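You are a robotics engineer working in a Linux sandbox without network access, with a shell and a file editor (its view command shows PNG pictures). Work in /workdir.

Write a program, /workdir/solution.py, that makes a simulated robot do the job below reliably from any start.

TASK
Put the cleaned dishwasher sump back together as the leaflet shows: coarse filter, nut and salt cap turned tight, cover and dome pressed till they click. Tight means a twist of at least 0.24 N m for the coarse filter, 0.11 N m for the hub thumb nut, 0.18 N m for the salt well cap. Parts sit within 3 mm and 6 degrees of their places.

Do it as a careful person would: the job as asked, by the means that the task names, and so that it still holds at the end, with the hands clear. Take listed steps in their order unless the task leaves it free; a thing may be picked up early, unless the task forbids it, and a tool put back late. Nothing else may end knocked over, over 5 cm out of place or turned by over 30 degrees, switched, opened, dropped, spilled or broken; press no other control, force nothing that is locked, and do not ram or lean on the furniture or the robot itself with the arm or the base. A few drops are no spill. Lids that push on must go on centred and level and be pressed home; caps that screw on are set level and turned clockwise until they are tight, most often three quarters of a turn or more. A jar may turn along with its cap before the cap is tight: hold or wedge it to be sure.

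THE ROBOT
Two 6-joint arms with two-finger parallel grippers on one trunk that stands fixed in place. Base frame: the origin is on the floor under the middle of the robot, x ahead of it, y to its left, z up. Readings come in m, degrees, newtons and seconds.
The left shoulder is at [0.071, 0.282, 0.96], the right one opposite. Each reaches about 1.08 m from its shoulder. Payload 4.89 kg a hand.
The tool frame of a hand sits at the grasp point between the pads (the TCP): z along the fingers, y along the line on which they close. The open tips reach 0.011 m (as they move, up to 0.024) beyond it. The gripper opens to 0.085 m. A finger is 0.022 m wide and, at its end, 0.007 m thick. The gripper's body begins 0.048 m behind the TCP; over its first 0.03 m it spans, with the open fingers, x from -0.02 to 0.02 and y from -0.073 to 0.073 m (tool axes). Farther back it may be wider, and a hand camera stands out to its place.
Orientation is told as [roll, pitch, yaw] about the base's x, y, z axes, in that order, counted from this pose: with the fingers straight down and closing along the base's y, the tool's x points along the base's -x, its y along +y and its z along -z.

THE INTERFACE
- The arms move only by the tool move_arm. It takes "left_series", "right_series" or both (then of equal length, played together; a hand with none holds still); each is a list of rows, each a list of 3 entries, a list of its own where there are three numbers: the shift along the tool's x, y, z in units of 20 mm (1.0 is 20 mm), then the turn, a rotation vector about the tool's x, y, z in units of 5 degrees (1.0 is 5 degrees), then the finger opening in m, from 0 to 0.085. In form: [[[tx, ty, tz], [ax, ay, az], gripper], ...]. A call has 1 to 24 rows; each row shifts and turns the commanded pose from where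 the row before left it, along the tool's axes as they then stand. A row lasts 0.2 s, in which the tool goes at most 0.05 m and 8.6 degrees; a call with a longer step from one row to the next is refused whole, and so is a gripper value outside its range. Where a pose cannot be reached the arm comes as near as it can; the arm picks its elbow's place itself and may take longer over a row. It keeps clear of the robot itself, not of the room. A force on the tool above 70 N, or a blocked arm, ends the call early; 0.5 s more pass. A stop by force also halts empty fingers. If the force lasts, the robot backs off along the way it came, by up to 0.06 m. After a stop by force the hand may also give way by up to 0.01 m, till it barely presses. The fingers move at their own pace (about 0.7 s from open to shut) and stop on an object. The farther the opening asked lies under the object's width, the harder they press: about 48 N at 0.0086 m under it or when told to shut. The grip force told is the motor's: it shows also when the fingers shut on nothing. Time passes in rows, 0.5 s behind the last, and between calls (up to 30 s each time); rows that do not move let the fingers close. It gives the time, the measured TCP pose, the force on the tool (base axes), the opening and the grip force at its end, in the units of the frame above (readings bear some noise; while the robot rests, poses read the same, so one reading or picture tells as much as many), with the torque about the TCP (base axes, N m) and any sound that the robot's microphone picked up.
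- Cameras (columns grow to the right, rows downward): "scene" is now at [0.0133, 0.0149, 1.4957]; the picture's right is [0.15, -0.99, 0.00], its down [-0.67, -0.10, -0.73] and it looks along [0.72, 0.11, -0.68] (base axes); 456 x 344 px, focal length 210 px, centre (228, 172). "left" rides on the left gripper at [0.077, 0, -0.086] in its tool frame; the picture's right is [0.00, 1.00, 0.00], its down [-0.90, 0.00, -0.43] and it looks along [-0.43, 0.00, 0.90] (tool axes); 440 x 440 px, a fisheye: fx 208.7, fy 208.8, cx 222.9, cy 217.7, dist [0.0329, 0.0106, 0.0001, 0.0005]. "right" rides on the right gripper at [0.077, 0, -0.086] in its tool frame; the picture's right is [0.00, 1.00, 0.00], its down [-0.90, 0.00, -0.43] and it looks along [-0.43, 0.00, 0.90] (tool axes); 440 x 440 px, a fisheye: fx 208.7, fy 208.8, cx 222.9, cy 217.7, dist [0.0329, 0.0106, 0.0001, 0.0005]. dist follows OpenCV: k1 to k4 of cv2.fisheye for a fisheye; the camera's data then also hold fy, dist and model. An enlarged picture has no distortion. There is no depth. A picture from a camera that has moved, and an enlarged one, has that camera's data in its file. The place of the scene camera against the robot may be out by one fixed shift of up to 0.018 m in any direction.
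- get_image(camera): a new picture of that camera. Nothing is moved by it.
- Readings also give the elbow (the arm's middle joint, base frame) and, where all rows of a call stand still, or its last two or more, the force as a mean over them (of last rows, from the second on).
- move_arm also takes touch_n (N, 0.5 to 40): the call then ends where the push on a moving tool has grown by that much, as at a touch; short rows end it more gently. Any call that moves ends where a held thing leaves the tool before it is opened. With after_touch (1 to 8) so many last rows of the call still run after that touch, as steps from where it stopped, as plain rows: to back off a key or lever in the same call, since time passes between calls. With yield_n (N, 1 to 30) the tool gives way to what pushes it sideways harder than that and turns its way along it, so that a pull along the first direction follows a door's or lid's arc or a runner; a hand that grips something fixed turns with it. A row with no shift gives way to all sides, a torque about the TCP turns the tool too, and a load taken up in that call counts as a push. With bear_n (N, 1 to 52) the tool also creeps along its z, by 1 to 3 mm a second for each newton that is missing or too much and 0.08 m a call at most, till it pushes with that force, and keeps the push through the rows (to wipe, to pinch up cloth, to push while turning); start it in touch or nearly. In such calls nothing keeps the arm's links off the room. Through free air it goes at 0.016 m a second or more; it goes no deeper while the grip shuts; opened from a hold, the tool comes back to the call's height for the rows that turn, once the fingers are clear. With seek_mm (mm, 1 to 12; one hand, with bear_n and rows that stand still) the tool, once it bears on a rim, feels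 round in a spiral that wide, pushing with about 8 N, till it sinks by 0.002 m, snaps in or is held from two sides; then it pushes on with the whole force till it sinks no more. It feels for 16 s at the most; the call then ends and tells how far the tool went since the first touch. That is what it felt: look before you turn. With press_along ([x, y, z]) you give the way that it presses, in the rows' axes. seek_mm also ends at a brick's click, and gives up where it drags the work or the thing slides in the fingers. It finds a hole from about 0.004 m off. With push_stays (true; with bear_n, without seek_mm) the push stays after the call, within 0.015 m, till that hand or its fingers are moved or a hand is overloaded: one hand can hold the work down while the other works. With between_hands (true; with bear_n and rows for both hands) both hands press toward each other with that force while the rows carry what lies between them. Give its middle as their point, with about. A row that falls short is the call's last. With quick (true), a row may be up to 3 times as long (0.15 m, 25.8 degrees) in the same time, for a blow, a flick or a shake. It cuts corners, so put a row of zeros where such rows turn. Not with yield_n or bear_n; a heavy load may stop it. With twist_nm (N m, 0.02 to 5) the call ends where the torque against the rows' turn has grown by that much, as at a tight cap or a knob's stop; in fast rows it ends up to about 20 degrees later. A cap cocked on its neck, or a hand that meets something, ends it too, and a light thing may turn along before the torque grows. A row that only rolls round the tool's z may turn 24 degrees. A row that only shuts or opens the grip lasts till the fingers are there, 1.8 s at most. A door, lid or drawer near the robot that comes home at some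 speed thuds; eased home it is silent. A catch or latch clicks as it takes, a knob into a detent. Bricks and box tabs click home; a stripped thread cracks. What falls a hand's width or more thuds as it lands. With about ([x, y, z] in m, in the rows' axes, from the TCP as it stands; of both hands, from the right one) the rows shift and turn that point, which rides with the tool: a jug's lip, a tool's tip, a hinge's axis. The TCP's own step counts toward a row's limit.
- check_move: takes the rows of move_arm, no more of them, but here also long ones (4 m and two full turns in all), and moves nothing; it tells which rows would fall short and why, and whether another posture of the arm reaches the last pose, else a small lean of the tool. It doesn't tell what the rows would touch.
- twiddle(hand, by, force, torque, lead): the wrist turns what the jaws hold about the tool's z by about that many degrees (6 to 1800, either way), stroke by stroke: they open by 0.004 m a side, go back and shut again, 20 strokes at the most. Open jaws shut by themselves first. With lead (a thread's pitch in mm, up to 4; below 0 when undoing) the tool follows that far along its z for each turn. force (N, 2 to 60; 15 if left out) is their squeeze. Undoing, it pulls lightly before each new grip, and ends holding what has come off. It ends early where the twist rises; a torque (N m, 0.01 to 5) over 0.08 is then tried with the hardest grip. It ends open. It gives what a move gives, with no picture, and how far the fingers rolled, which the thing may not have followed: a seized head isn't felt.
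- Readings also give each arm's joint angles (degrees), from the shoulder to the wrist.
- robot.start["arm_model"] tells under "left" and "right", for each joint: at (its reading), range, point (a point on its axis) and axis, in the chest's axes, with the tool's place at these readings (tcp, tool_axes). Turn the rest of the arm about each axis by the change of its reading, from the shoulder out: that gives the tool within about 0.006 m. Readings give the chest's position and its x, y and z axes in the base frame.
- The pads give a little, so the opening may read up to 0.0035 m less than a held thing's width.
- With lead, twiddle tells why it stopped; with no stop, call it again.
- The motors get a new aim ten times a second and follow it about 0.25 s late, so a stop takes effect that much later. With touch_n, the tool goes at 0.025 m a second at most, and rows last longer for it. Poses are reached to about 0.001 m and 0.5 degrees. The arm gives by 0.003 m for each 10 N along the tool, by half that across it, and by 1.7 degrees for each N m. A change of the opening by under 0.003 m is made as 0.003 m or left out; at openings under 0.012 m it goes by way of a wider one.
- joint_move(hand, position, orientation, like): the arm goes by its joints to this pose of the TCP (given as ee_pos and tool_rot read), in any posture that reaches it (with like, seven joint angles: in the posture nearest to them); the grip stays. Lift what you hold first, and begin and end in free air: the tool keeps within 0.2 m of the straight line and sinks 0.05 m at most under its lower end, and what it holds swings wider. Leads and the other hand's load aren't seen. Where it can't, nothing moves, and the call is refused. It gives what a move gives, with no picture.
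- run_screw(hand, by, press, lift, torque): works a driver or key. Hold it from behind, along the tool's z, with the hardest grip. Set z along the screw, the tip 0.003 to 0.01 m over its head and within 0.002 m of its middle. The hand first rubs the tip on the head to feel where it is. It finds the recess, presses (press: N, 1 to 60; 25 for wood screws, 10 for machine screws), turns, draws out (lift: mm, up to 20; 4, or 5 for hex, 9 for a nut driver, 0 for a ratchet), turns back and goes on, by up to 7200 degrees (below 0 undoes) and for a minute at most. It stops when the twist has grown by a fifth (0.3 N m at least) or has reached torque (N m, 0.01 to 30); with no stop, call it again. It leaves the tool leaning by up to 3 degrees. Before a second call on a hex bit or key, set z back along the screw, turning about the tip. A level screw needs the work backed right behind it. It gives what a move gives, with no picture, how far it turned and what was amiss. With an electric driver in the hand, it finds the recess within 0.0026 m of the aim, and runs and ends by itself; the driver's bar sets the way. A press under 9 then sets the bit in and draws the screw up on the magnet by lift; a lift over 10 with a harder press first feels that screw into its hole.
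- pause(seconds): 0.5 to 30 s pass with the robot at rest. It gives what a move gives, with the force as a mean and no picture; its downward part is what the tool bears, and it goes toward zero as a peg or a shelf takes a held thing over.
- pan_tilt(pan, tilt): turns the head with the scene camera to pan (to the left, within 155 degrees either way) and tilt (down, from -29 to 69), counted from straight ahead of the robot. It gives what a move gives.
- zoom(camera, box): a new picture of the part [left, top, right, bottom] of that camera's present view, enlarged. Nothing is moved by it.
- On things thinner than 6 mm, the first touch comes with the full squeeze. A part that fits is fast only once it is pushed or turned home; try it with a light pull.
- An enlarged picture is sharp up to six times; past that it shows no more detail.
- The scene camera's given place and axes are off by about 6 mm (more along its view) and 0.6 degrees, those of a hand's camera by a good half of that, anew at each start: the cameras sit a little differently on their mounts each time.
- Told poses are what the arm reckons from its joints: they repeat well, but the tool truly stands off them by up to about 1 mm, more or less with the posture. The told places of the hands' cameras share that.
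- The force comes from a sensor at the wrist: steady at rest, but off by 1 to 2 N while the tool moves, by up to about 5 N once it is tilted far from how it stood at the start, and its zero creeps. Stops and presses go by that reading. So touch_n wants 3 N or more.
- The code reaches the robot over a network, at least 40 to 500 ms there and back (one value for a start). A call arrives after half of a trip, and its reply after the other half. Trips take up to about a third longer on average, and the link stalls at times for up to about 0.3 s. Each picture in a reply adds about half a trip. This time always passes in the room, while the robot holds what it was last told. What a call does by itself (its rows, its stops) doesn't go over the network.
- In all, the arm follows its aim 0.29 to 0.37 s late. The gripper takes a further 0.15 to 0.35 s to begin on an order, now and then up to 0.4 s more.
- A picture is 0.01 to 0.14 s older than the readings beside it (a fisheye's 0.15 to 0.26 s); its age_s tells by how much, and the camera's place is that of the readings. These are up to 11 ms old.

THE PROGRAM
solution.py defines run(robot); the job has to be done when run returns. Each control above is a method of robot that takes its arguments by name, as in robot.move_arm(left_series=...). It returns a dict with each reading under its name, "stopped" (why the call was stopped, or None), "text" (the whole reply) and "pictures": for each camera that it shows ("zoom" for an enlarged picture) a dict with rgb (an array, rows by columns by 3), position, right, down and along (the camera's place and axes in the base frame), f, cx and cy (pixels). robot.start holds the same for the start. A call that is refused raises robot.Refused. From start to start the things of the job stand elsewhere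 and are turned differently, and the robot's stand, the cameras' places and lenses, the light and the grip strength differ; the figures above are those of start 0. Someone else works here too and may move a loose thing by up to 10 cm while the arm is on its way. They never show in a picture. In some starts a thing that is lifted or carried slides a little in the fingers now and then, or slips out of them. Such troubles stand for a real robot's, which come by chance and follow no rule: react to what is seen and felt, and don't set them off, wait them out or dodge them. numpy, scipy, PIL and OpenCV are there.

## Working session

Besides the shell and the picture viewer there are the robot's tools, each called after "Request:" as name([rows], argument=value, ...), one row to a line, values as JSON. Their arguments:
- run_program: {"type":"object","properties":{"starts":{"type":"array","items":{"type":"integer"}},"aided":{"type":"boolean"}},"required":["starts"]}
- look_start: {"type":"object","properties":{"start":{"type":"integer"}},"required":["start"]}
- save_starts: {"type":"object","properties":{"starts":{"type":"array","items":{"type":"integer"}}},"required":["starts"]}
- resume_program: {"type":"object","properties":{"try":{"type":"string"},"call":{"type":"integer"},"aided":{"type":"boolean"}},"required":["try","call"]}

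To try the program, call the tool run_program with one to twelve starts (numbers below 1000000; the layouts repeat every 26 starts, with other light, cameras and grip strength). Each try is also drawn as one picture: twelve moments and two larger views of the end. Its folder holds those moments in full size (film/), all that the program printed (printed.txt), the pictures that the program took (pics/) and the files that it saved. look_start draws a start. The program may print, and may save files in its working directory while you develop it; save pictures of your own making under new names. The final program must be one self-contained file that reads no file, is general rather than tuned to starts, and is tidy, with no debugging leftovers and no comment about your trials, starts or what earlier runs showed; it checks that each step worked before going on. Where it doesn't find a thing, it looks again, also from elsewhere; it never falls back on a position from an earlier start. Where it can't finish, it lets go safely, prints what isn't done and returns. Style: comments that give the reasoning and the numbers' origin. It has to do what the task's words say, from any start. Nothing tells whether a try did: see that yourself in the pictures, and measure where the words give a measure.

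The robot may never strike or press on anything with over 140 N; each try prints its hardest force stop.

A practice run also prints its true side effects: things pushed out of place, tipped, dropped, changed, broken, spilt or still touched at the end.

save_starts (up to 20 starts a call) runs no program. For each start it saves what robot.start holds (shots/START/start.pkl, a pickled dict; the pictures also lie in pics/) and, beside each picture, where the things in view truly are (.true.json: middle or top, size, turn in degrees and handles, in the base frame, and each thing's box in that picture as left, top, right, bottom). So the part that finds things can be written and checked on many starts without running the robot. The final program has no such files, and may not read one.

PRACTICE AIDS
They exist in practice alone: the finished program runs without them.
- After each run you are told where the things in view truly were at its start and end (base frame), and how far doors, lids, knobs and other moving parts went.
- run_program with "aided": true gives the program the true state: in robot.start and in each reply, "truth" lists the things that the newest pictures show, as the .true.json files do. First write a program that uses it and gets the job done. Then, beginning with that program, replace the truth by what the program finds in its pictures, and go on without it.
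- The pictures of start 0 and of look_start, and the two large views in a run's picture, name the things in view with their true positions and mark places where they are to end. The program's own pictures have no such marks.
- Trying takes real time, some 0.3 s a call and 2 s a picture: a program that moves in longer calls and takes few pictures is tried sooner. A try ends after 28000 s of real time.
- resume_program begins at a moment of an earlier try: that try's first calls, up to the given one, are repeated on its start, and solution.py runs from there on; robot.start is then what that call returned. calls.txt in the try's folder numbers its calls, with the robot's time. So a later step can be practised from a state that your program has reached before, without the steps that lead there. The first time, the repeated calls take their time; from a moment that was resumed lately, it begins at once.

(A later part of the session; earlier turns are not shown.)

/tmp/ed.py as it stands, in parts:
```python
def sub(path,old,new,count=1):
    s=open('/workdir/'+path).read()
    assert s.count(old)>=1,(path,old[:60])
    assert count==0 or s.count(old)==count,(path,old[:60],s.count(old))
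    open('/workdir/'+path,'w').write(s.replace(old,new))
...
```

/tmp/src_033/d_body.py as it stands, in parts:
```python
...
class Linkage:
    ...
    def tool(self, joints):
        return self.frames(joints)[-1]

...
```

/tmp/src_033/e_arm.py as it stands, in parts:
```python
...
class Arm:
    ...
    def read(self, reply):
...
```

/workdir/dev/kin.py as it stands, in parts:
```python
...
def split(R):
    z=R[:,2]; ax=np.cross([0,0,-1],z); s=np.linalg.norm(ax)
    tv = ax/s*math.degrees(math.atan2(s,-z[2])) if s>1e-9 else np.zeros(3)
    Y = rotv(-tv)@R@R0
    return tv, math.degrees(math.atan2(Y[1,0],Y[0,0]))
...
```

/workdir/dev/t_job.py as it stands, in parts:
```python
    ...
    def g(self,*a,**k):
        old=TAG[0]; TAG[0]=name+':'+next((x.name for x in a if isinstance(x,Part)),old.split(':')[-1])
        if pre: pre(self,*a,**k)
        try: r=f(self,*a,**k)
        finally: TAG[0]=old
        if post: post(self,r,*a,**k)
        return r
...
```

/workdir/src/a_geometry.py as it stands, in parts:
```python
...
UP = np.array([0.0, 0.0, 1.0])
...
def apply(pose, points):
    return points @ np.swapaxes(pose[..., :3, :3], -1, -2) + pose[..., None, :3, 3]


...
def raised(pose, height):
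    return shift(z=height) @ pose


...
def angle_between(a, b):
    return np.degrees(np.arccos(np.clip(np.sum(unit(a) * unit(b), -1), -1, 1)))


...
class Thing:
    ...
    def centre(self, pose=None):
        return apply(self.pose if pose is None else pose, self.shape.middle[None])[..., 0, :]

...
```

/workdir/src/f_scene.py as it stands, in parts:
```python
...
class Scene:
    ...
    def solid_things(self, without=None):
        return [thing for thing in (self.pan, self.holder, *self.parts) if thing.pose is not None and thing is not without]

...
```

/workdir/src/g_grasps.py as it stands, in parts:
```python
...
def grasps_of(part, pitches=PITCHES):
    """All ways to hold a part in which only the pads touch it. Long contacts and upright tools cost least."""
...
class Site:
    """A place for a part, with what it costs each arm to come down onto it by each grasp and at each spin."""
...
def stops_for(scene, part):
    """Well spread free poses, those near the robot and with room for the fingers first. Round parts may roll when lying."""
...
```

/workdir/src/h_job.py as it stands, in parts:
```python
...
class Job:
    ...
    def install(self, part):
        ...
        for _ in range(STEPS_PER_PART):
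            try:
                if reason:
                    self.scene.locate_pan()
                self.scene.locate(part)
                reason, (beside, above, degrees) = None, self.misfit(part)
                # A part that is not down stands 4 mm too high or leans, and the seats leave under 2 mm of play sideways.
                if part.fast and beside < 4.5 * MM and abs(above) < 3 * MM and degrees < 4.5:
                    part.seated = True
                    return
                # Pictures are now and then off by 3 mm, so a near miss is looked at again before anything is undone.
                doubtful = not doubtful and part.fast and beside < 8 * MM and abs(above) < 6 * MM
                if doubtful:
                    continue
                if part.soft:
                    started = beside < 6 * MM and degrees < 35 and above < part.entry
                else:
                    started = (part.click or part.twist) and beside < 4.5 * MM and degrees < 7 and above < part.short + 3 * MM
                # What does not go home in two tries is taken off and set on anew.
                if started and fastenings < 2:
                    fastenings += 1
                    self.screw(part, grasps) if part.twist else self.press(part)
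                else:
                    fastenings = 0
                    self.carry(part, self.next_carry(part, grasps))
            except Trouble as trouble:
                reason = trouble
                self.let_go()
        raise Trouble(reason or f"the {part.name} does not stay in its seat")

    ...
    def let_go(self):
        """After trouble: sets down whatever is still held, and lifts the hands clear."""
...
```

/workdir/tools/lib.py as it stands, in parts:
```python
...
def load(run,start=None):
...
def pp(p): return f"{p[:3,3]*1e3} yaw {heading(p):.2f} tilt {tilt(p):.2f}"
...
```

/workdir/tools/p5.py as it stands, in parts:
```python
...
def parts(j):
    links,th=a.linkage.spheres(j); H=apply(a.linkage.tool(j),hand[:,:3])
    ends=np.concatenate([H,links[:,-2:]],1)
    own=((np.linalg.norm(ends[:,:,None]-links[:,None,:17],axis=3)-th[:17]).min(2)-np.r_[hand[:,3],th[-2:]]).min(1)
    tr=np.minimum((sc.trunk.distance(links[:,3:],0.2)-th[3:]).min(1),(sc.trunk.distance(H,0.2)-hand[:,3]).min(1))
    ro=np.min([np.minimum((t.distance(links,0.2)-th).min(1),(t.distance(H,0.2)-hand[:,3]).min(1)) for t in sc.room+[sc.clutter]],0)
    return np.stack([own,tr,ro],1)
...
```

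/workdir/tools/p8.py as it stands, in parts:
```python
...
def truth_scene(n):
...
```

```bash
cd /workdir; cat > /tmp/v15.py <<'E'
exec(open('/workdir/tools/p8.py').read().split("if __name__")[0])
sc=truth_scene(15); p=sc.parts[0]; print(pp(p.pose), 'bottom',apply(p.pose,p.shape.edges[:,0])[:,2].min(), 'left',sc.arms[1].calibrated, 'board',sc.board.pose[:3,3])
print([ (t.name,np.round(t.centre(),3)) for t in sc.solid_things(p) if t.pose is not None and np.linalg.norm((t.centre()-p.centre())[:2])<0.12])
G=grasps_of(p); print(len(G))
def show(site,tag):
    for arm,c in site.costs.items():
        ok=np.isfinite(c.min(1)); print(tag,arm.side,sorted({(round(angle_between(G[i].tool[:3,2],-UP)),round(G[i].width*1e3)) for i in np.flatnonzero(ok)}))
print(sorted({(round(angle_between(g.tool[:3,2],-UP)),round(g.width*1e3)) for g in G}))
show(Site(sc,p,p.pose,G),'pick')
show(Site(sc,p,sc.pan.pose@p.seat,G,p.short,p.entry),'seat')
n=0
for pose in stops_for(sc,p):
    if n%12==0: show(Site(sc,p,pose,G),pp(pose))
    n+=1
print(n)
E
OMP_NUM_THREADS=1 timeout 100 python /tmp/v15.py 2>&1 | cut -c1-330; grep -n "valve\|TROUBLE" runs/033_start15/trace.txt | cut -c1-200 | head -8
```

```text
[637.82 551.48 752.97] yaw 21.00 tilt 112.00 bottom 0.7398536091129191 left True board [0.82 0.13 0.75]
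[]
246
[(0, 11), (0, 23), (8, 11), (8, 23), (16, 11), (16, 23), (24, 11), (24, 23), (32, 11), (32, 23), (42, 11), (42, 23), (52, 11), (52, 23), (65, 11), (65, 23), (83, 23), (100, 23), (115, 23), (130, 23), (150, 23), (180, 23)]
pick right []
pick left []
seat right [(24, 11), (32, 11), (42, 11), (52, 11)]
seat left [(16, 11), (24, 11), (32, 11), (42, 11), (52, 11)]
[655. 490. 749.] yaw 0.00 tilt 0.00 right []
[655. 490. 749.] yaw 0.00 tilt 0.00 left [(24, 11), (32, 11), (42, 11), (52, 11), (65, 11)]
[657.81 485.14 754.09] yaw 120.00 tilt 32.00 right []
[657.81 485.14 754.09] yaw 120.00 tilt 32.00 left [(42, 11), (52, 11), (52, 23), (65, 11)]
[655.   270.62 754.09] yaw -90.00 tilt 32.00 right [(0, 11), (0, 23), (8, 11), (8, 23), (16, 11), (16, 23), (24, 11), (24, 23), (32, 11), (32, 23), (42, 11), (42, 23), (52, 11), (65, 11)]
[655.   270.62 754.09] yaw -90.00 tilt 32.00 left [(0, 11), (0, 23), (8, 11), (8, 23), (16, 11), (16, 23), (24, 11), (24, 23), (32, 11), (32, 23), (42, 11), (42, 23), (52, 11), (52, 23), (65, 11)]
[ 657.81 -105.14  754.09] yaw -120.00 tilt 32.00 right [(0, 11), (0, 23), (8, 11), (8, 23), (16, 11), (16, 23), (24, 11), (24, 23), (32, 11), (32, 23), (42, 11), (42, 23), (52, 11), (52, 23), (65, 11), (65, 23)]
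[ 657.81 -105.14  754.09] yaw -120.00 tilt 32.00 left [(0, 11), (0, 23), (8, 11), (8, 23), (16, 11), (16, 23), (24, 11), (24, 23), (32, 11), (32, 23), (42, 11), (42, 23), (52, 11), (52, 23), (65, 11), (65, 23)]
[710.14 -32.19 754.09] yaw -30.00 tilt 32.00 right [(0, 11), (0, 23), (8, 11), (8, 23), (16, 11), (16, 23), (24, 11), (24, 23), (32, 11), (32, 23), (42, 11), (42, 23), (52, 11), (52, 23), (65, 11), (65, 23)]
[710.14 -32.19 754.09] yaw -30.00 tilt 32.00 left [(16, 11), (16, 23), (24, 11), (24, 23), (32, 11), (32, 23), (42, 11), (42, 23), (52, 11), (52, 23), (65, 11), (65, 23)]
[659.84 333.39 762.46] yaw -120.00 tilt 114.00 right [(83, 23), (100, 23)]
[659.84 333.39 762.46] yaw -120.00 tilt 114.00 left [(83, 23), (100, 23), (115, 23), (130, 23)]
[702.51 435.65 762.46] yaw 105.00 tilt 114.00 right []
[702.51 435.65 762.46] yaw 105.00 tilt 114.00 left []
[723.39 239.84 762.46] yaw -150.00 tilt 114.00 right [(83, 23), (100, 23)]
[723.39 239.84 762.46] yaw -150.00 tilt 114.00 left [(83, 23), (100, 23), (115, 23)]
90
4:[49 134s v23 c93]   found check valve [647.03 551.08 743.39] yaw 4.2 tilt 9.9 
18:[49 134s v23 c93] ===== check valve
19:[53 174s v25 c97] inspect check valve True [648.1  545.71 754.36] yaw 74.5 tilt 113.8   [0.49, 0.53, 0.49, 0.49, 0.53, 0.51, 0.47, 0.5, 0.69, 0.7, 0.53, 0.52, 0.49, 0.47]
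20:[53 174s v25 c118] TROUBLE no grasp brings the check valve to its seat
22:[59 212s v28 c123] inspect check valve True [648.02 545.66 755.16] yaw 77.6 tilt 115.0   [0.54, 0.52, 0.5, 0.53, 0.48, 0.54, 0.55, 0.53, 0.69, 0.68, 0.52, 0.54, 0.55, 0.52]
23:[59 212s v28 c145] TROUBLE no grasp brings the check valve to its seat
25:[65 253s v31 c151] inspect check valve True [647.83 545.94 755.06] yaw 75.9 tilt 116.0   [0.54, 0.53, 0.51, 0.56, 0.51, 0.55, 0.52, 0.49, 0.69, 0.68, 0.54, 0.54, 0.53, 0.54]
26:[65 253s v31 c173] TROUBLE no grasp brings the check valve to its seat
```

```bash
cd /workdir; python - <<'E'
exec(open('/workdir/tools/ed.py').read())
sub('src/h_job.py',"""                    part.seated = True
                    return
""","""                    # The seat tells its height better than the pictures do, and later parts pass it closely.
                    part.pose, part.seated = raised(part.pose, -above), True
                    return
""")
sub('src/h_job.py',"""                reason = trouble
                self.let_go()
""","""                print(f"Another try at the {part.name}: {trouble}.")
                reason = trouble
                self.let_go()
""")
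E
(OMP_NUM_THREADS=1 timeout 170 python tools/p8.py 18 19 22 > /tmp/p8a.txt 2>&1 &) ; OMP_NUM_THREADS=1 timeout 170 python tools/p8.py 23 24 > /tmp/p8b.txt 2>&1; sleep 5; cat /tmp/p8a.txt /tmp/p8b.txt | cut -c1-260; cat src/[a-z]_*.py | awk 'length>120' | wc -l; cat src/[a-z]_*.py | awk 'length>130' | wc -l
```

```text
==
   18
   left
   coarse filter [11s]: l 5.1 p52 w52 | stroke p8 w52 arc 225
   salt well cap [13s]: r 0.9 p0 w58 | stroke p0 w58 arc 225
==
   19
   left
   coarse filter [15s]: l 4.7 p42 w52 | stroke p8 w52 arc 225
==
   23
   left
   coarse filter [37s]: l 4.0 p115 w52 ->t83 | l 3.3 p16 w52 | stroke p8 w52 arc 225
==
   24
   left
   check valve unseen
   coarse filter [13s]: l 5.3 p52 w52 | stroke p8 w52 arc 225
   salt seal [19s]: NONE at [ 851. -183.  749.] yaw -93.00 tilt 0.00 | press 0.3
28
0
```

```bash
cd /workdir; sed -n 1,45p src/a_geometry.py; grep -n -i "start\b\|starts\|trial\|earlier run\|debug" src/*.py | grep "#\|\"\"\"" | cut -c1-200
```

```text
"""Puts the dishwasher sump back together in the leaflet's order.

Every thing has a small model (tubes and boxes, measured from enlarged
pictures). The models are found in the hand cameras' pictures by their edges
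and colours, and they also serve to keep hands and arms off the room. For each
part the program looks, plans a grasp that works both where the part lies and
at its seat (setting it down in between if there is none), looks at the part in
the fingers and at the pan, feels the part home, and looks at the result.

Poses are 4 x 4 matrices in the base frame, in metres; most helpers also take
whole arrays of them. Models are written in millimetres, angles in degrees.
"""
import itertools
import math
from contextlib import suppress
from dataclasses import dataclass

import cv2
import numpy as np
from scipy.spatial.transform import Rotation

MM = 1e-3
UP = np.array([0.0, 0.0, 1.0])
RANDOM = np.random.default_rng(0)


class Trouble(Exception):
    """A step did not work out; whoever catches this looks again or gives up."""


# ------------------------------------------------------------------ geometry

def frame(rotation=np.eye(3), position=np.zeros(3)):
    rotation, position = np.asarray(rotation), np.asarray(position)
    pose = np.zeros(np.broadcast_shapes(rotation.shape[:-2], position.shape[:-1]) + (4, 4))
    pose[..., :3, :3], pose[..., :3, 3], pose[..., 3, 3] = rotation, position, 1
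    return pose


def shift(x=0.0, y=0.0, z=0.0):
    return frame(position=np.stack(np.broadcast_arrays(x, y, z), -1))


def turn(axis, degrees):
    """A turn about the x, y or z axis."""
src/a_geometry.py:71:    """The step that nudges start onto end."""
src/d_body.py:4:# Link lengths, offsets and joint ranges are those of robot.start["arm_model"];
src/e_arm.py:43:    """Joint waypoints from start to goal: straight, else in an arch, else by two random trees."""
src/f_scene.py:148:        """The left elbow may start within millimetres of the screen, so that arm rests till it is measured."""
```

```bash
cd /workdir; cat /tmp/p8a.txt | tail -8 | cut -c1-250; pgrep -f p8.py; python - <<'E'
import json,glob
for n in (22,24):
    T={}
    for f in glob.glob(f'/workdir/shots/{n}/pics/*.true.json'):
        for x in json.load(open(f))['things']: T[x['name']]=x
    print(n,[(k,v['centre'],v.get('tilt')) for k,v in T.items() if k in('sump pan','feed pipe','salt seal','hub thumb nut','check valve') or 'board' in k])
E
```

```text
   18
   left
   coarse filter [11s]: l 5.1 p52 w52 | stroke p8 w52 arc 225
   salt well cap [13s]: r 0.9 p0 w58 | stroke p0 w58 arc 225
==
   19
   left
   coarse filter [15s]: l 4.7 p42 w52 | stroke p8 w52 arc 225
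22 [('sump pan', [0.847, 0.08, 0.812], 0), ('check valve', [0.642, 0.26, 0.759], 0), ('salt seal', [0.854, -0.234, 0.753], 0), ('feed pipe', [0.697, -0.299, 0.784], 0), ('hub thumb nut', [0.842, -0.33, 0.754], 24)]
24 [('sump pan', [0.847, 0.03, 0.812], 0), ('salt seal', [0.851, -0.183, 0.753], 0), ('feed pipe', [0.947, -0.268, 0.784], 0), ('hub thumb nut', [0.651, -0.377, 0.756], 31)]
```

```bash
cd /workdir; ./mk t_job && cat src/[a-z]_*.py > solution.py && python -m py_compile solution.py && cp solution.py /tmp/clean_034.py && tail -16 solution.py
```

```text
        part.pose = raised(seat, height)


def run(robot):
    job = Job(robot)
    try:
        job.prepare()
        for part in job.scene.parts:
            job.install(part)
    except Trouble as trouble:
        # Later parts cover earlier ones, so it does not go on past a part that is missing.
        print(f"Stopped: {trouble}. Not done:", ", ".join(part.name for part in job.scene.parts if not part.seated))
    with suppress(Trouble):
        job.let_go()
        for arm in job.scene.arms:
            job.scene.park(arm)
```

Request:
run_program(starts=[21,40,25,22])

```text
start 21: the program ran to its end; ended at 1579 s after 659 calls; force stops 0; side effects: none; picture: runs/035_start21/film.png
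truly, at the start (base frame, m): sump pan middle [0.62, -0.578, 0.812], turned -135.0 degrees; sump sieve middle [0.764, -0.346, 0.761], turned -135.0 degrees; fine filter middle [0.897, -0.363, 0.782], turned 80.0 degrees; bearing ring middle [0.234, -0.767, 0.75], turned -129.0 degrees; short spray arm middle [0.511, -0.396, 0.757], turned -142.0 degrees; float middle [0.194, -0.692, 0.757], turned 96.0 degrees; salt seal middle [0.382, -0.833, 0.753], turned 57.0 degrees; feed pipe middle [0.427, -0.878, 0.784], turned 25.0 degrees; pump cover middle [0.767, -0.172, 0.757], turned 76.0 degrees; coarse filter middle [0.832, -0.457, 0.773], turned -160.0 degrees; hub thumb nut middle [0.252, -0.647, 0.758], turned -151.0 degrees; float dome middle [0.352, -0.692, 0.763], turned 131.0 degrees; salt well cap middle [0.52, -0.814, 0.758], turned -122.0 degrees
truly, at the end (base frame, m): sump pan middle [0.624, -0.579, 0.812], turned -136.0 degrees; sump sieve middle [0.618, -0.502, 0.815], turned -135.0 degrees; fine filter middle [0.595, -0.524, 0.79], turned 66.0 degrees; bearing ring middle [0.646, -0.602, 0.843], turned -43.0 degrees; short spray arm middle [0.646, -0.603, 0.855], turned -137.0 degrees; salt seal middle [0.512, -0.601, 0.813], turned 80.0 degrees; feed pipe middle [0.765, -0.544, 0.844], turned 85.0 degrees; pump cover middle [0.643, -0.477, 0.793], turned 72.0 degrees; coarse filter middle [0.595, -0.524, 0.808], turned 69.0 degrees; hub thumb nut middle [0.647, -0.603, 0.873], turned -101.0 degrees; float dome middle [0.585, -0.683, 0.824], turned 155.0 degrees; salt well cap middle [0.512, -0.601, 0.826], turned -124.0 degrees; sump board middle [0.602, -0.559, 0.75], turned -135.0 degrees; sump leaflet middle [0.899, -0.728, 0.873], turned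 -138.0 degrees

start 40: the program ran to its end; ended at 1901 s after 753 calls; force stops 0; side effects: none; picture: runs/035_start40/film.png
truly, at the start (base frame, m): sump pan middle [0.864, -0.073, 0.812], turned -179.0 degrees; check valve middle [0.975, 0.194, 0.759], turned 18.0 degrees; sump sieve middle [0.785, 0.245, 0.761], turned -90.0 degrees; fine filter middle [0.647, 0.214, 0.782], turned -8.0 degrees; bearing ring middle [0.847, -0.428, 0.75], turned 79.0 degrees; short spray arm middle [0.67, -0.02, 0.757], turned -90.0 degrees; float middle [0.633, -0.418, 0.757], turned 169.0 degrees; salt seal middle [0.954, -0.327, 0.753], turned -95.0 degrees; feed pipe middle [0.888, -0.289, 0.784], turned 111.0 degrees; pump cover middle [0.822, 0.118, 0.757], turned -63.0 degrees; coarse filter middle [0.982, 0.124, 0.773], turned 59.0 degrees; hub thumb nut middle [0.741, -0.402, 0.758], turned 48.0 degrees; float dome middle [0.68, -0.277, 0.763], turned -157.0 degrees; salt well cap middle [0.839, -0.355, 0.758], turned 20.0 degrees
truly, at the end (base frame, m): sump pan middle [0.865, -0.073, 0.812], turned -179.0 degrees; sump sieve middle [0.913, -0.012, 0.815], turned -179.0 degrees; fine filter middle [0.882, -0.013, 0.79], turned -24.0 degrees; bearing ring middle [0.866, -0.105, 0.843], turned -174.0 degrees; short spray arm middle [0.866, -0.105, 0.855], turned -1.0 degrees; float middle [0.766, -0.123, 0.817], turned -161.0 degrees; salt seal middle [0.77, -0.013, 0.813], turned -64.0 degrees; feed pipe middle [0.992, -0.144, 0.844], turned 108.0 degrees; pump cover middle [0.949, -0.012, 0.793], turned -48.0 degrees; coarse filter middle [0.882, -0.013, 0.808], turned -57.0 degrees; hub thumb nut middle [0.865, -0.106,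 0.873], turned 71.0 degrees; float dome middle [0.766, -0.123, 0.824], turned -149.0 degrees; salt well cap middle [0.769, -0.013, 0.826], turned 39.0 degrees

start 25: the program ran to its end; ended at 2239 s after 793 calls; force stops 0; side effects: none; picture: runs/035_start25/film.png
truly, at the start (base frame, m): sump pan middle [0.897, 0.08, 0.812], turned -90.0 degrees; check valve middle [0.739, 0.246, 0.759], turned 73.0 degrees; sump sieve middle [0.835, 0.345, 0.761], turned -90.0 degrees; fine filter middle [0.73, 0.35, 0.782], turned -90.0 degrees; bearing ring middle [0.713, -0.085, 0.753], turned -155.0 degrees; short spray arm middle [0.72, 0.08, 0.757], turned -90.0 degrees; float middle [0.777, -0.329, 0.754], turned 136.0 degrees; salt seal middle [0.954, -0.287, 0.753], turned 82.0 degrees; feed pipe middle [0.72, -0.37, 0.752], turned 9.0 degrees; pump cover middle [0.713, 0.424, 0.757], turned -98.0 degrees; coarse filter middle [1.002, 0.321, 0.773], turned -25.0 degrees; hub thumb nut middle [0.826, -0.144, 0.758], turned 84.0 degrees; float dome middle [1.01, -0.183, 0.763], turned -45.0 degrees; salt well cap middle [0.854, -0.268, 0.758], turned -95.0 degrees
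truly, at the end (base frame, m): sump pan middle [0.897, 0.08, 0.812], turned -90.0 degrees; check valve middle [0.837, 0.165, 0.785], turned 62.0 degrees; sump sieve middle [0.838, 0.129, 0.815], turned -90.0 degrees; fine filter middle [0.839, 0.098, 0.79], turned -178.0 degrees; bearing ring middle [0.93, 0.081, 0.843], turned -140.0 degrees; short spray arm middle [0.929, 0.08, 0.855], turned -90.0 degrees; float middle [0.945, -0.02, 0.817], turned -149.0 degrees; salt seal middle [0.836, -0.015, 0.813], turned 108.0 degrees; feed pipe middle [0.971, 0.205, 0.844], turned 118.0 degrees; pump cover middle [0.838, 0.165, 0.793], turned 2.0 degrees; coarse filter middle [0.838, 0.098, 0.808], turned -126.0 degrees; hub thumb nut middle [0.93, 0.08, 0.873], turned 104.0 degrees; float dome middle [0.945, -0.02, 0.824], turned -41.0 degrees; salt well cap middle [0.835, -0.015, 0.826], turned -85.0 degrees
Another try at the salt seal: no grasp brings the salt seal to its seat.

start 22: the program ran to its end; ended at 2008 s after 794 calls; force stops 0; side effects: none; picture: runs/035_start22/film.png
truly, at the start (base frame, m): sump pan middle [0.847, 0.08, 0.812], turned -90.0 degrees; check valve middle [0.642, 0.26, 0.759], turned 9.0 degrees; sump sieve middle [0.791, 0.357, 0.761], turned -89.0 degrees; fine filter middle [0.68, 0.35, 0.782], turned -90.0 degrees; bearing ring middle [0.752, -0.314, 0.753], turned 61.0 degrees; short spray arm middle [0.67, 0.08, 0.757], turned -90.0 degrees; float middle [0.749, -0.227, 0.757], turned -117.0 degrees; salt seal middle [0.854, -0.234, 0.753], turned 66.0 degrees; feed pipe middle [0.697, -0.299, 0.784], turned 68.0 degrees; pump cover middle [0.882, 0.29, 0.757], turned -148.0 degrees; coarse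 filter middle [0.905, 0.396, 0.773], turned 4.0 degrees; hub thumb nut middle [0.842, -0.33, 0.754], turned -15.0 degrees; float dome middle [0.684, -0.135, 0.763], turned -10.0 degrees; salt well cap middle [0.965, -0.126, 0.758], turned -37.0 degrees
truly, at the end (base frame, m): sump pan middle [0.847, 0.079, 0.812], turned -90.0 degrees; check valve middle [0.787, 0.164, 0.785], turned -8.0 degrees; sump sieve middle [0.789, 0.129, 0.815], turned -90.0 degrees; fine filter middle [0.787, 0.097, 0.79], turned -58.0 degrees; bearing ring middle [0.879, 0.079, 0.843], turned 91.0 degrees; short spray arm middle [0.879, 0.079, 0.855], turned -91.0 degrees; float middle [0.894, -0.021, 0.817], turned -110.0 degrees; salt seal middle [0.784, -0.016, 0.813], turned 71.0 degrees; feed pipe middle [0.921, 0.204, 0.844], turned 117.0 degrees; pump cover middle [0.788, 0.164, 0.793], turned 134.0 degrees; coarse filter middle [0.788, 0.097, 0.808], turned 153.0 degrees; hub thumb nut middle [0.88, 0.078, 0.873], turned 64.0 degrees; float dome middle [0.894, -0.022, 0.824], turned -12.0 degrees; salt well cap middle [0.784, -0.016, 0.826], turned -71.0 degrees
Another try at the bearing ring: the bearing ring is not in the fingers.
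```

```bash
cd /workdir; cmp solution.py /tmp/clean_034.py && echo same; ls runs | tail -5
```

```text
same
033_start84
035_start21
035_start22
035_start25
035_start40
```

View /workdir/runs/035_start21/film.png

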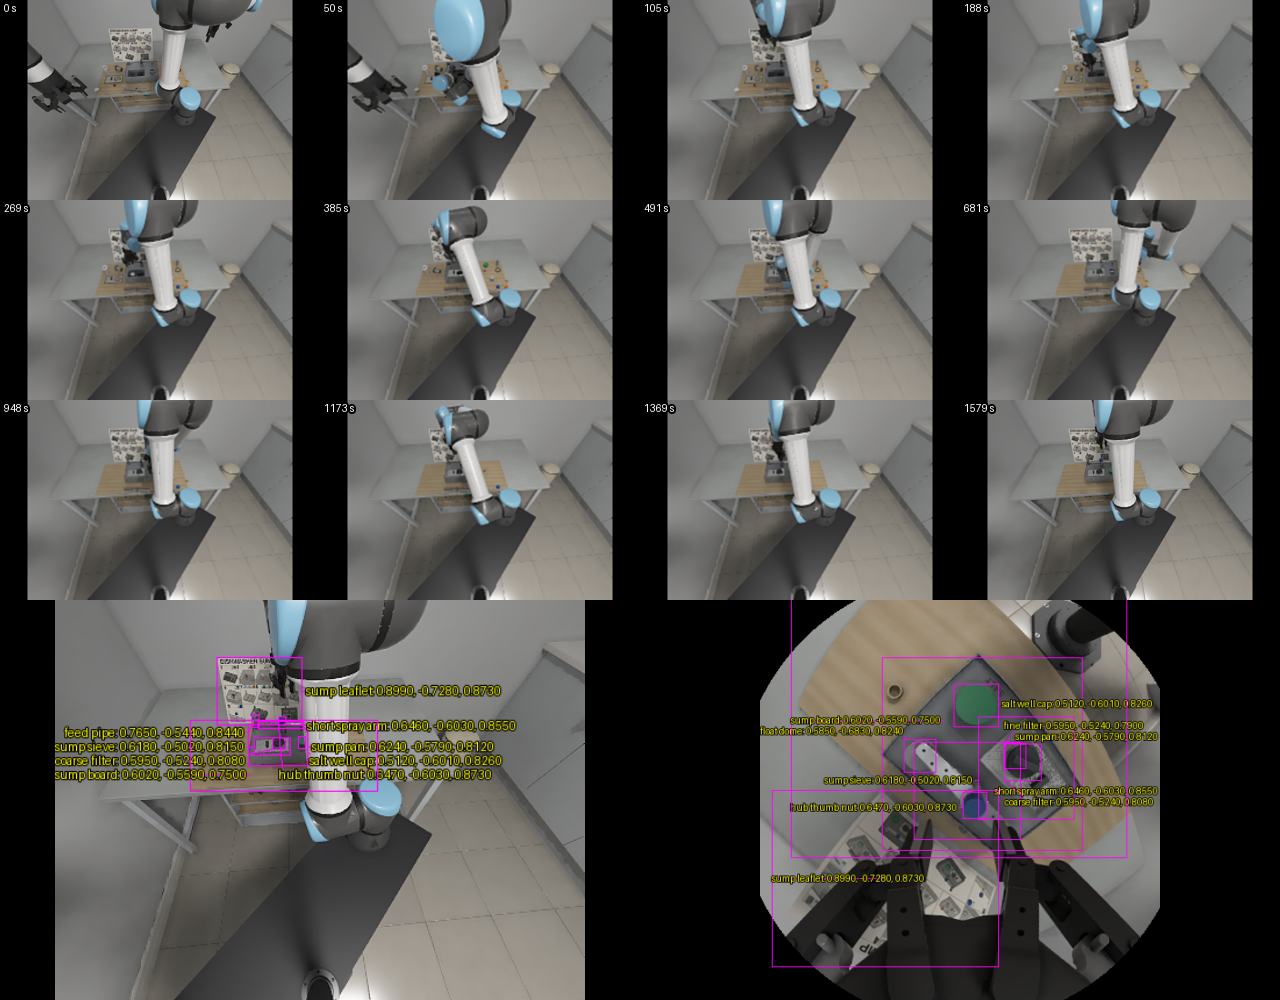

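Request:
run_program(starts=[17,18,19,20,23,24])

```text
start 17: the program ran to its end; ended at 1802 s after 794 calls; force stops 0; side effects: none; picture: runs/036_start17/film.png
truly, at the start (base frame, m): sump pan middle [0.845, 0.014, 0.812], turned -90.0 degrees; check valve middle [0.667, 0.405, 0.759], turned -174.0 degrees; sump sieve middle [0.829, 0.265, 0.761], turned 101.0 degrees; fine filter middle [0.678, 0.284, 0.782], turned -90.0 degrees; bearing ring middle [0.949, -0.25, 0.753], turned 124.0 degrees; short spray arm middle [0.668, 0.014, 0.757], turned -90.0 degrees; float middle [0.932, -0.179, 0.757], turned -27.0 degrees; salt seal middle [0.755, -0.223, 0.753], turned -6.0 degrees; feed pipe middle [0.829, -0.363, 0.784], turned 141.0 degrees; pump cover middle [0.647, 0.191, 0.757], turned 6.0 degrees; coarse filter middle [0.954, 0.278, 0.773], turned 166.0 degrees; hub thumb nut middle [0.827, -0.174, 0.758], turned -139.0 degrees; float dome middle [0.663, -0.373, 0.763], turned 101.0 degrees; salt well cap middle [0.918, -0.334, 0.758], turned -47.0 degrees
truly, at the end (base frame, m): sump pan middle [0.842, 0.014, 0.812], turned -90.0 degrees; check valve middle [0.783, 0.098, 0.785], turned -160.0 degrees; sump sieve middle [0.783, 0.063, 0.815], turned -90.0 degrees; fine filter middle [0.783, 0.032, 0.79], turned -97.0 degrees; bearing ring middle [0.876, 0.014, 0.843], turned 153.0 degrees; short spray arm middle [0.876, 0.014, 0.855], turned -91.0 degrees; salt seal middle [0.781, -0.081, 0.813], turned 8.0 degrees; feed pipe middle [0.916, 0.14, 0.844], turned 171.0 degrees; pump cover middle [0.783, 0.098, 0.793], turned 19.0 degrees; coarse filter middle [0.783, 0.031, 0.808], turned 150.0 degrees;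 hub thumb nut middle [0.875, 0.014, 0.873], turned 147.0 degrees; float dome middle [0.891, -0.086, 0.824], turned 120.0 degrees; salt well cap middle [0.781, -0.082, 0.826], turned -36.0 degrees
Another try at the coarse filter: the coarse filter has slipped out of the fingers.

start 18: the program ran to its end; ended at 1700 s after 738 calls; force stops 0; side effects: none; picture: runs/036_start18/film.png
truly, at the start (base frame, m): sump pan middle [0.847, 0.08, 0.812], turned -90.0 degrees; check valve middle [0.822, 0.311, 0.759], turned -5.0 degrees; sump sieve middle [0.769, 0.437, 0.761], turned 89.0 degrees; fine filter middle [0.87, 0.414, 0.782], turned -14.0 degrees; bearing ring middle [0.712, -0.196, 0.753], turned 109.0 degrees; short spray arm middle [0.68, 0.068, 0.757], turned -87.0 degrees; float middle [0.792, -0.199, 0.757], turned 7.0 degrees; salt seal middle [0.877, -0.308, 0.753], turned -30.0 degrees; feed pipe middle [0.778, -0.303, 0.784], turned -78.0 degrees; pump cover middle [0.634, 0.239, 0.757], turned 120.0 degrees; coarse filter middle [0.897, 0.281, 0.773], turned 54.0 degrees; hub thumb nut middle [0.629, -0.099, 0.758], turned 115.0 degrees; float dome middle [0.738, -0.112, 0.763], turned 113.0 degrees; salt well cap middle [0.918, -0.161, 0.758], turned -90.0 degrees
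truly, at the end (base frame, m): sump pan middle [0.847, 0.079, 0.812], turned -90.0 degrees; check valve middle [0.788, 0.164, 0.785], turned -15.0 degrees; sump sieve middle [0.788, 0.13, 0.815], turned -90.0 degrees; fine filter middle [0.789, 0.097, 0.79], turned -60.0 degrees; bearing ring middle [0.88, 0.079, 0.843], turned 136.0 degrees; short spray arm middle [0.88, 0.078, 0.855], turned -89.0 degrees; float middle [0.894, -0.021, 0.817], turned 15.0 degrees; salt seal middle [0.785, -0.015, 0.813], turned -14.0 degrees; feed pipe middle [0.921, 0.206, 0.844], turned -28.0 degrees; pump cover middle [0.788, 0.164, 0.793], turned 81.0 degrees; coarse filter middle [0.788, 0.097, 0.808], turned 114.0 degrees; hub thumb nut middle [0.88, 0.079, 0.873], turned 132.0 degrees; float dome middle [0.895, -0.021, 0.824], turned 77.0 degrees; salt well cap middle [0.785, -0.016, 0.826], turned -91.0 degrees

start 19: the program ran to its end; ended at 3392 s after 1258 calls; force stops 0; side effects: none; picture: runs/036_start19/film.png
truly, at the start (base frame, m): sump pan middle [0.847, 0.03, 0.812], turned -90.0 degrees; check valve middle [0.631, 0.429, 0.759], turned -132.0 degrees; sump sieve middle [0.857, 0.384, 0.761], turned 178.0 degrees; fine filter middle [0.758, 0.284, 0.782], turned -26.0 degrees; bearing ring middle [0.677, -0.211, 0.753], turned 134.0 degrees; short spray arm middle [0.67, 0.03, 0.757], turned -90.0 degrees; float middle [0.698, -0.378, 0.754], turned -31.0 degrees; salt seal middle [0.8, -0.262, 0.753], turned -29.0 degrees; feed pipe middle [0.753, -0.334, 0.784], turned -4.0 degrees; pump cover middle [0.66, 0.352, 0.757], turned 85.0 degrees; coarse filter middle [0.639, 0.269, 0.773], turned -103.0 degrees; hub thumb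 nut middle [0.81, -0.354, 0.758], turned -89.0 degrees; float dome middle [0.678, -0.122, 0.763], turned 162.0 degrees; salt well cap middle [0.934, -0.274, 0.758], turned 41.0 degrees
truly, at the end (base frame, m): sump pan middle [0.847, 0.03, 0.812], turned -90.0 degrees; sump sieve middle [0.788, 0.08, 0.815], turned -90.0 degrees; fine filter middle [0.788, 0.047, 0.79], turned -54.0 degrees; bearing ring middle [0.881, 0.03, 0.843], turned 152.0 degrees; short spray arm middle [0.88, 0.031, 0.855], turned -90.0 degrees; float middle [0.895, -0.07, 0.817], turned 35.0 degrees; salt seal middle [0.786, -0.065, 0.813], turned -15.0 degrees; feed pipe middle [0.921, 0.156, 0.844], turned 31.0 degrees; pump cover middle [0.788, 0.115, 0.793], turned 81.0 degrees; coarse filter middle [0.788, 0.048, 0.808], turned 30.0 degrees; hub thumb nut middle [0.88, 0.03, 0.873], turned -62.0 degrees; float dome middle [0.895, -0.07, 0.824], turned 157.0 degrees; salt well cap middle [0.785, -0.065, 0.826], turned 44.0 degrees
Another try at the coarse filter: the left arm did not get through (stopped in row 23 (left hand): the held thing left the tool; the commanded pose is now the measured one).
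Another try at the coarse filter: the coarse filter does not go into its seat.
Another try at the coarse filter: the coarse filter is not to be found.
Another try at the coarse filter: the coarse filter is not in the fingers.
Another try at the coarse filter: the coarse filter does not go into its seat.
Another try at the coarse filter: the coarse filter is not in the fingers.
Another try at the salt seal: no grasp brings the salt seal to its seat.
Another try at the spray arm: the fingers do not get round the spray arm.
Another try at the spray arm: the spray arm does not come free.

start 20: the program ran to its end; ended at 2198 s after 975 calls; force stops 0; side effects: none; picture: runs/036_start20/film.png
truly, at the start (base frame, m): sump pan middle [0.847, 0.03, 0.812], turned -90.0 degrees; check valve middle [0.659, 0.287, 0.759], turned 77.0 degrees; sump sieve middle [0.788, 0.417, 0.761], turned 22.0 degrees; fine filter middle [0.751, 0.242, 0.782], turned 77.0 degrees; bearing ring middle [0.657, -0.112, 0.753], turned 81.0 degrees; short spray arm middle [0.67, 0.03, 0.757], turned -90.0 degrees; float middle [0.852, -0.351, 0.757], turned -5.0 degrees; salt seal middle [0.775, -0.373, 0.752], turned -14.0 degrees; feed pipe middle [0.652, -0.275, 0.784], turned 55.0 degrees; pump cover middle [0.636, 0.398, 0.757], turned -67.0 degrees; coarse filter middle [0.954, 0.295, 0.773], turned 31.0 degrees; hub thumb nut middle [0.924, -0.274, 0.758], turned -143.0 degrees; float dome middle [0.748, -0.288, 0.763], turned 5.0 degrees; salt well cap middle [0.744, -0.202, 0.758], turned -173.0 degrees
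truly, at the end (base frame, m): sump pan middle [0.847, 0.028, 0.812], turned -90.0 degrees; check valve middle [0.788, 0.114, 0.785], turned 61.0 degrees; sump sieve middle [0.789, 0.078, 0.815], turned -90.0 degrees; fine filter middle [0.788, 0.047, 0.79], turned 60.0 degrees; bearing ring middle [0.88, 0.028, 0.843], turned 128.0 degrees; short spray arm middle [0.88, 0.029, 0.855], turned -91.0 degrees; float middle [0.895, -0.072, 0.817], turned 10.0 degrees; salt seal middle [0.785, -0.066, 0.813], turned 3.0 degrees; feed pipe middle [0.921, 0.155, 0.844], turned 83.0 degrees; pump cover middle [0.788, 0.114, 0.793], turned -83.0 degrees; coarse filter middle [0.788, 0.047, 0.808], turned -139.0 degrees; hub thumb nut middle [0.88, 0.028, 0.873], turned -125.0 degrees; float dome middle [0.895, -0.072, 0.824], turned 23.0 degrees; salt well cap middle [0.785, -0.066, 0.826], turned -179.0 degrees
Another try at the fine filter: the fine filter has slipped out of the fingers.
Another try at the float: the float is no longer where it was.
Another try at the spray arm: the fingers do not get round the spray arm.
Another try at the spray arm: the fingers do not get round the spray arm.
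Another try at the spray arm: the fingers do not get round the spray arm.
Another try at the spray arm: the fingers do not get round the spray arm.
Another try at the spray arm: the fingers do not get round the spray arm.
Another try at the spray arm: the fingers do not get round the spray arm.
Another try at the spray arm: the fingers do not get round the spray arm.
Another try at the spray arm: the fingers do not get round the spray arm.
Another try at the spray arm: the fingers do not get round the spray arm.
Another try at the spray arm: the fingers do not get round the spray arm.
Another try at the spray arm: the fingers do not get round the spray arm.
Another try at the spray arm: the fingers do not get round the spray arm.

start 23: the program ran to its end; ended at 1723 s after 746 calls; force stops 0; side effects: none; picture: runs/036_start23/film.png
truly, at the start (base frame, m): sump pan middle [0.869, 0.111, 0.812], turned -80.0 degrees; check valve middle [0.802, 0.339, 0.759], turned -79.0 degrees; sump sieve middle [0.886, 0.489, 0.761], turned 43.0 degrees; fine filter middle [0.721, 0.347, 0.782], turned 27.0 degrees; bearing ring middle [0.65, -0.043, 0.753], turned 41.0 degrees; short spray arm middle [0.67, 0.13, 0.757], turned -90.0 degrees; float middle [0.957, -0.112, 0.757], turned -140.0 degrees; salt seal middle [0.641, -0.21, 0.753], turned 15.0 degrees; feed pipe middle [0.904, -0.097, 0.784], turned 14.0 degrees; pump cover middle [0.643, 0.48, 0.757], turned 45.0 degrees; coarse filter middle [0.719, 0.483, 0.773], turned 161.0 degrees; hub thumb nut middle [0.651, -0.127, 0.758], turned 95.0 degrees; float dome middle [0.841, -0.173, 0.763], turned 92.0 degrees; salt well cap middle [0.913, -0.195, 0.758], turned 95.0 degrees
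truly, at the end (base frame, m): sump pan middle [0.868, 0.111, 0.812], turned -80.0 degrees; check valve middle [0.795, 0.185, 0.786], turned -83.0 degrees; sump sieve middle [0.802, 0.15, 0.815], turned -80.0 degrees; fine filter middle [0.806, 0.119, 0.79], turned -2.0 degrees; bearing ring middle [0.9, 0.117, 0.843], turned 60.0 degrees; short spray arm middle [0.9, 0.118, 0.855], turned -80.0 degrees; float middle [0.932, 0.022, 0.817], turned -112.0 degrees; salt seal middle [0.823, 0.007, 0.813], turned 24.0 degrees; feed pipe middle [0.918, 0.248, 0.844], turned 38.0 degrees; pump cover middle [0.795, 0.185, 0.793], turned -34.0 degrees; coarse filter middle [0.807, 0.119, 0.808], turned -39.0 degrees; hub thumb nut middle [0.9, 0.117, 0.873], turned 126.0 degrees; float dome middle [0.932, 0.021, 0.824], turned 114.0 degrees; salt well cap middle [0.823, 0.007, 0.826], turned 106.0 degrees

start 24: the program ran to its end; ended at 1183 s after 412 calls; force stops 0; side effects: none; picture: runs/036_start24/film.png
truly, at the start (base frame, m): sump pan middle [0.847, 0.03, 0.812], turned -90.0 degrees; sump sieve middle [0.785, 0.295, 0.761], turned -90.0 degrees; fine filter middle [0.692, 0.318, 0.782], turned 7.0 degrees; bearing ring middle [0.838, -0.364, 0.753], turned -121.0 degrees; short spray arm middle [0.668, -0.018, 0.757], turned 95.0 degrees; float middle [0.953, -0.154, 0.757], turned -158.0 degrees; salt seal middle [0.851, -0.183, 0.753], turned -93.0 degrees; feed pipe middle [0.947, -0.268, 0.784], turned -116.0 degrees; pump cover middle [0.832, 0.409, 0.757], turned 97.0 degrees; coarse filter middle [0.962, 0.255, 0.773], turned -127.0 degrees; hub thumb nut middle [0.651, -0.377, 0.756], turned -108.0 degrees; float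 dome middle [0.772, -0.291, 0.763], turned -110.0 degrees; salt well cap middle [0.86, -0.27, 0.758], turned -90.0 degrees
truly, at the end (base frame, m): sump pan middle [0.847, 0.03, 0.812], turned -90.0 degrees; sump sieve middle [0.788, 0.079, 0.815], turned -90.0 degrees; fine filter middle [0.788, 0.049, 0.79], turned -7.0 degrees; bearing ring middle [0.838, -0.364, 0.753], turned -120.0 degrees; short spray arm middle [0.668, -0.018, 0.757], turned 95.0 degrees; float middle [0.953, -0.154, 0.757], turned -158.0 degrees; salt seal middle [0.851, -0.181, 0.753], turned -87.0 degrees; feed pipe middle [0.92, 0.156, 0.844], turned -88.0 degrees; pump cover middle [0.788, 0.115, 0.793], turned 18.0 degrees; coarse filter middle [0.788, 0.048, 0.808], turned -97.0 degrees; hub thumb nut middle [0.651, -0.377, 0.756], turned -108.0 degrees; float dome middle [0.772, -0.291, 0.763], turned -110.0 degrees; salt well cap middle [0.86, -0.27, 0.758], turned -90.0 degrees
Another try at the salt seal: no grasp brings the salt seal to its seat.
Another try at the salt seal: the salt seal does not come free.
Another try at the salt seal: no grasp brings the salt seal to its seat.
Another try at the salt seal: no grasp brings the salt seal to its seat.
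Another try at the salt seal: no grasp brings the salt seal to its seat.
Another try at the salt seal: no grasp brings the salt seal to its seat.
Another try at the salt seal: no grasp brings the salt seal to its seat.
Another try at the salt seal: no grasp brings the salt seal to its seat.
Another try at the salt seal: no grasp brings the salt seal to its seat.
Another try at the salt seal: no grasp brings the salt seal to its seat.
Another try at the salt seal: no grasp brings the salt seal to its seat.
Another try at the salt seal: no grasp brings the salt seal to its seat.
Another try at the salt seal: no grasp brings the salt seal to its seat.
Another try at the salt seal: no grasp brings the salt seal to its seat.
Another try at the salt seal: no grasp brings the salt seal to its seat.
Another try at the salt seal: no grasp brings the salt seal to its seat.
Stopped: no grasp brings the salt seal to its seat. Not done: salt seal, float, salt well cap, float dome, bearing ring, spray arm, hub thumb nut
```

```bash
cd /workdir; cmp solution.py /tmp/clean_034.py && echo same; ls runs/036_start24; tail -3 runs/036_start24/calls.txt | cut -c1-200; ls runs/036_start24/pics | tail -4
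```

```text
same
calls.txt
film
film.png
pics
printed.txt
solution.py
410 1163.9 s zoom
411 1181.4 s move_arm
412 1182.7 s move_arm
459_zoom.json
459_zoom.png
461_zoom.json
461_zoom.png
```

View /workdir/runs/036_start24/film.png

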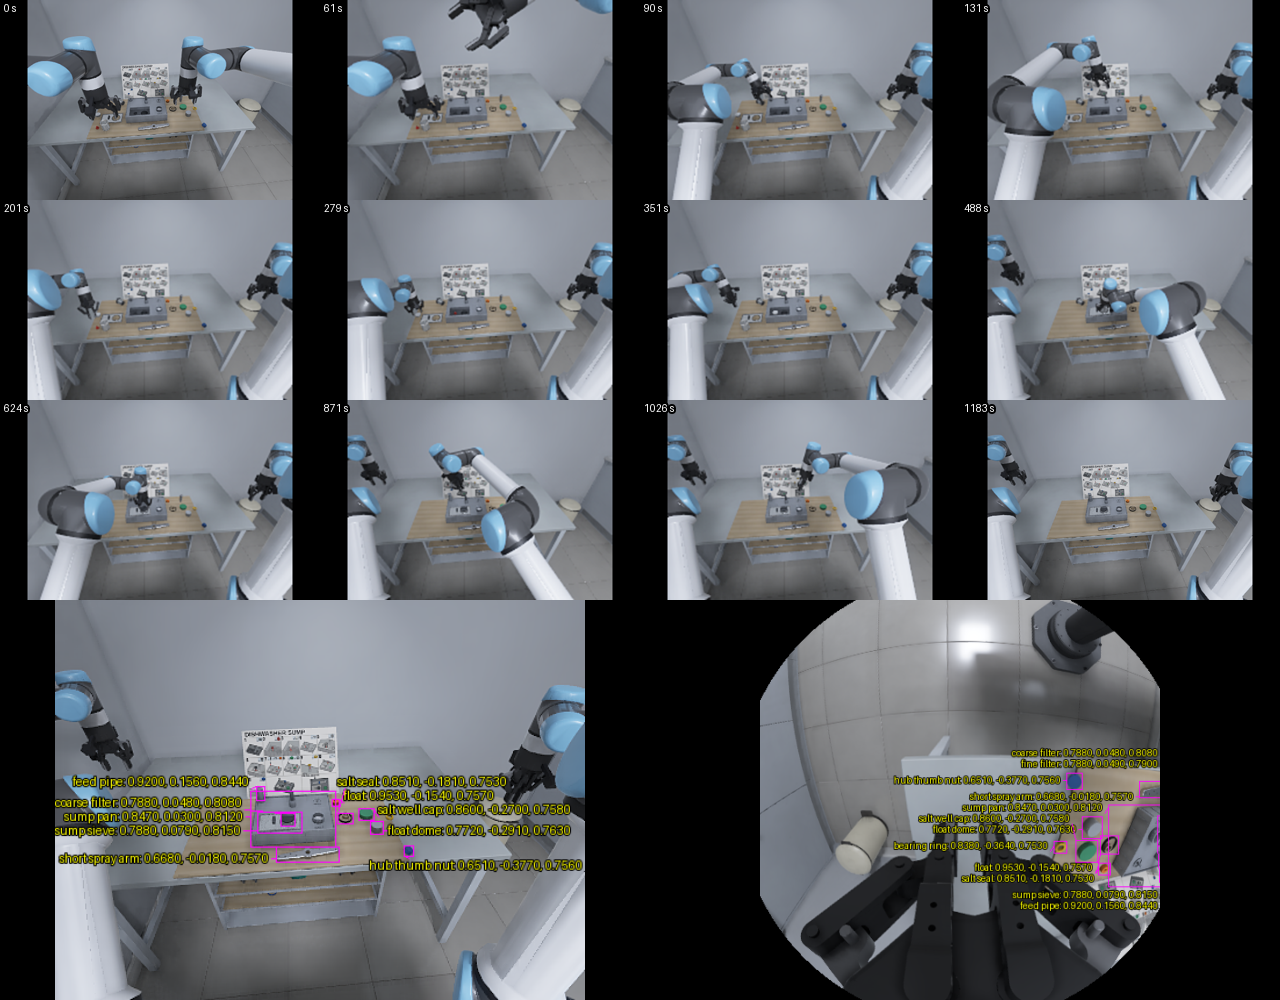

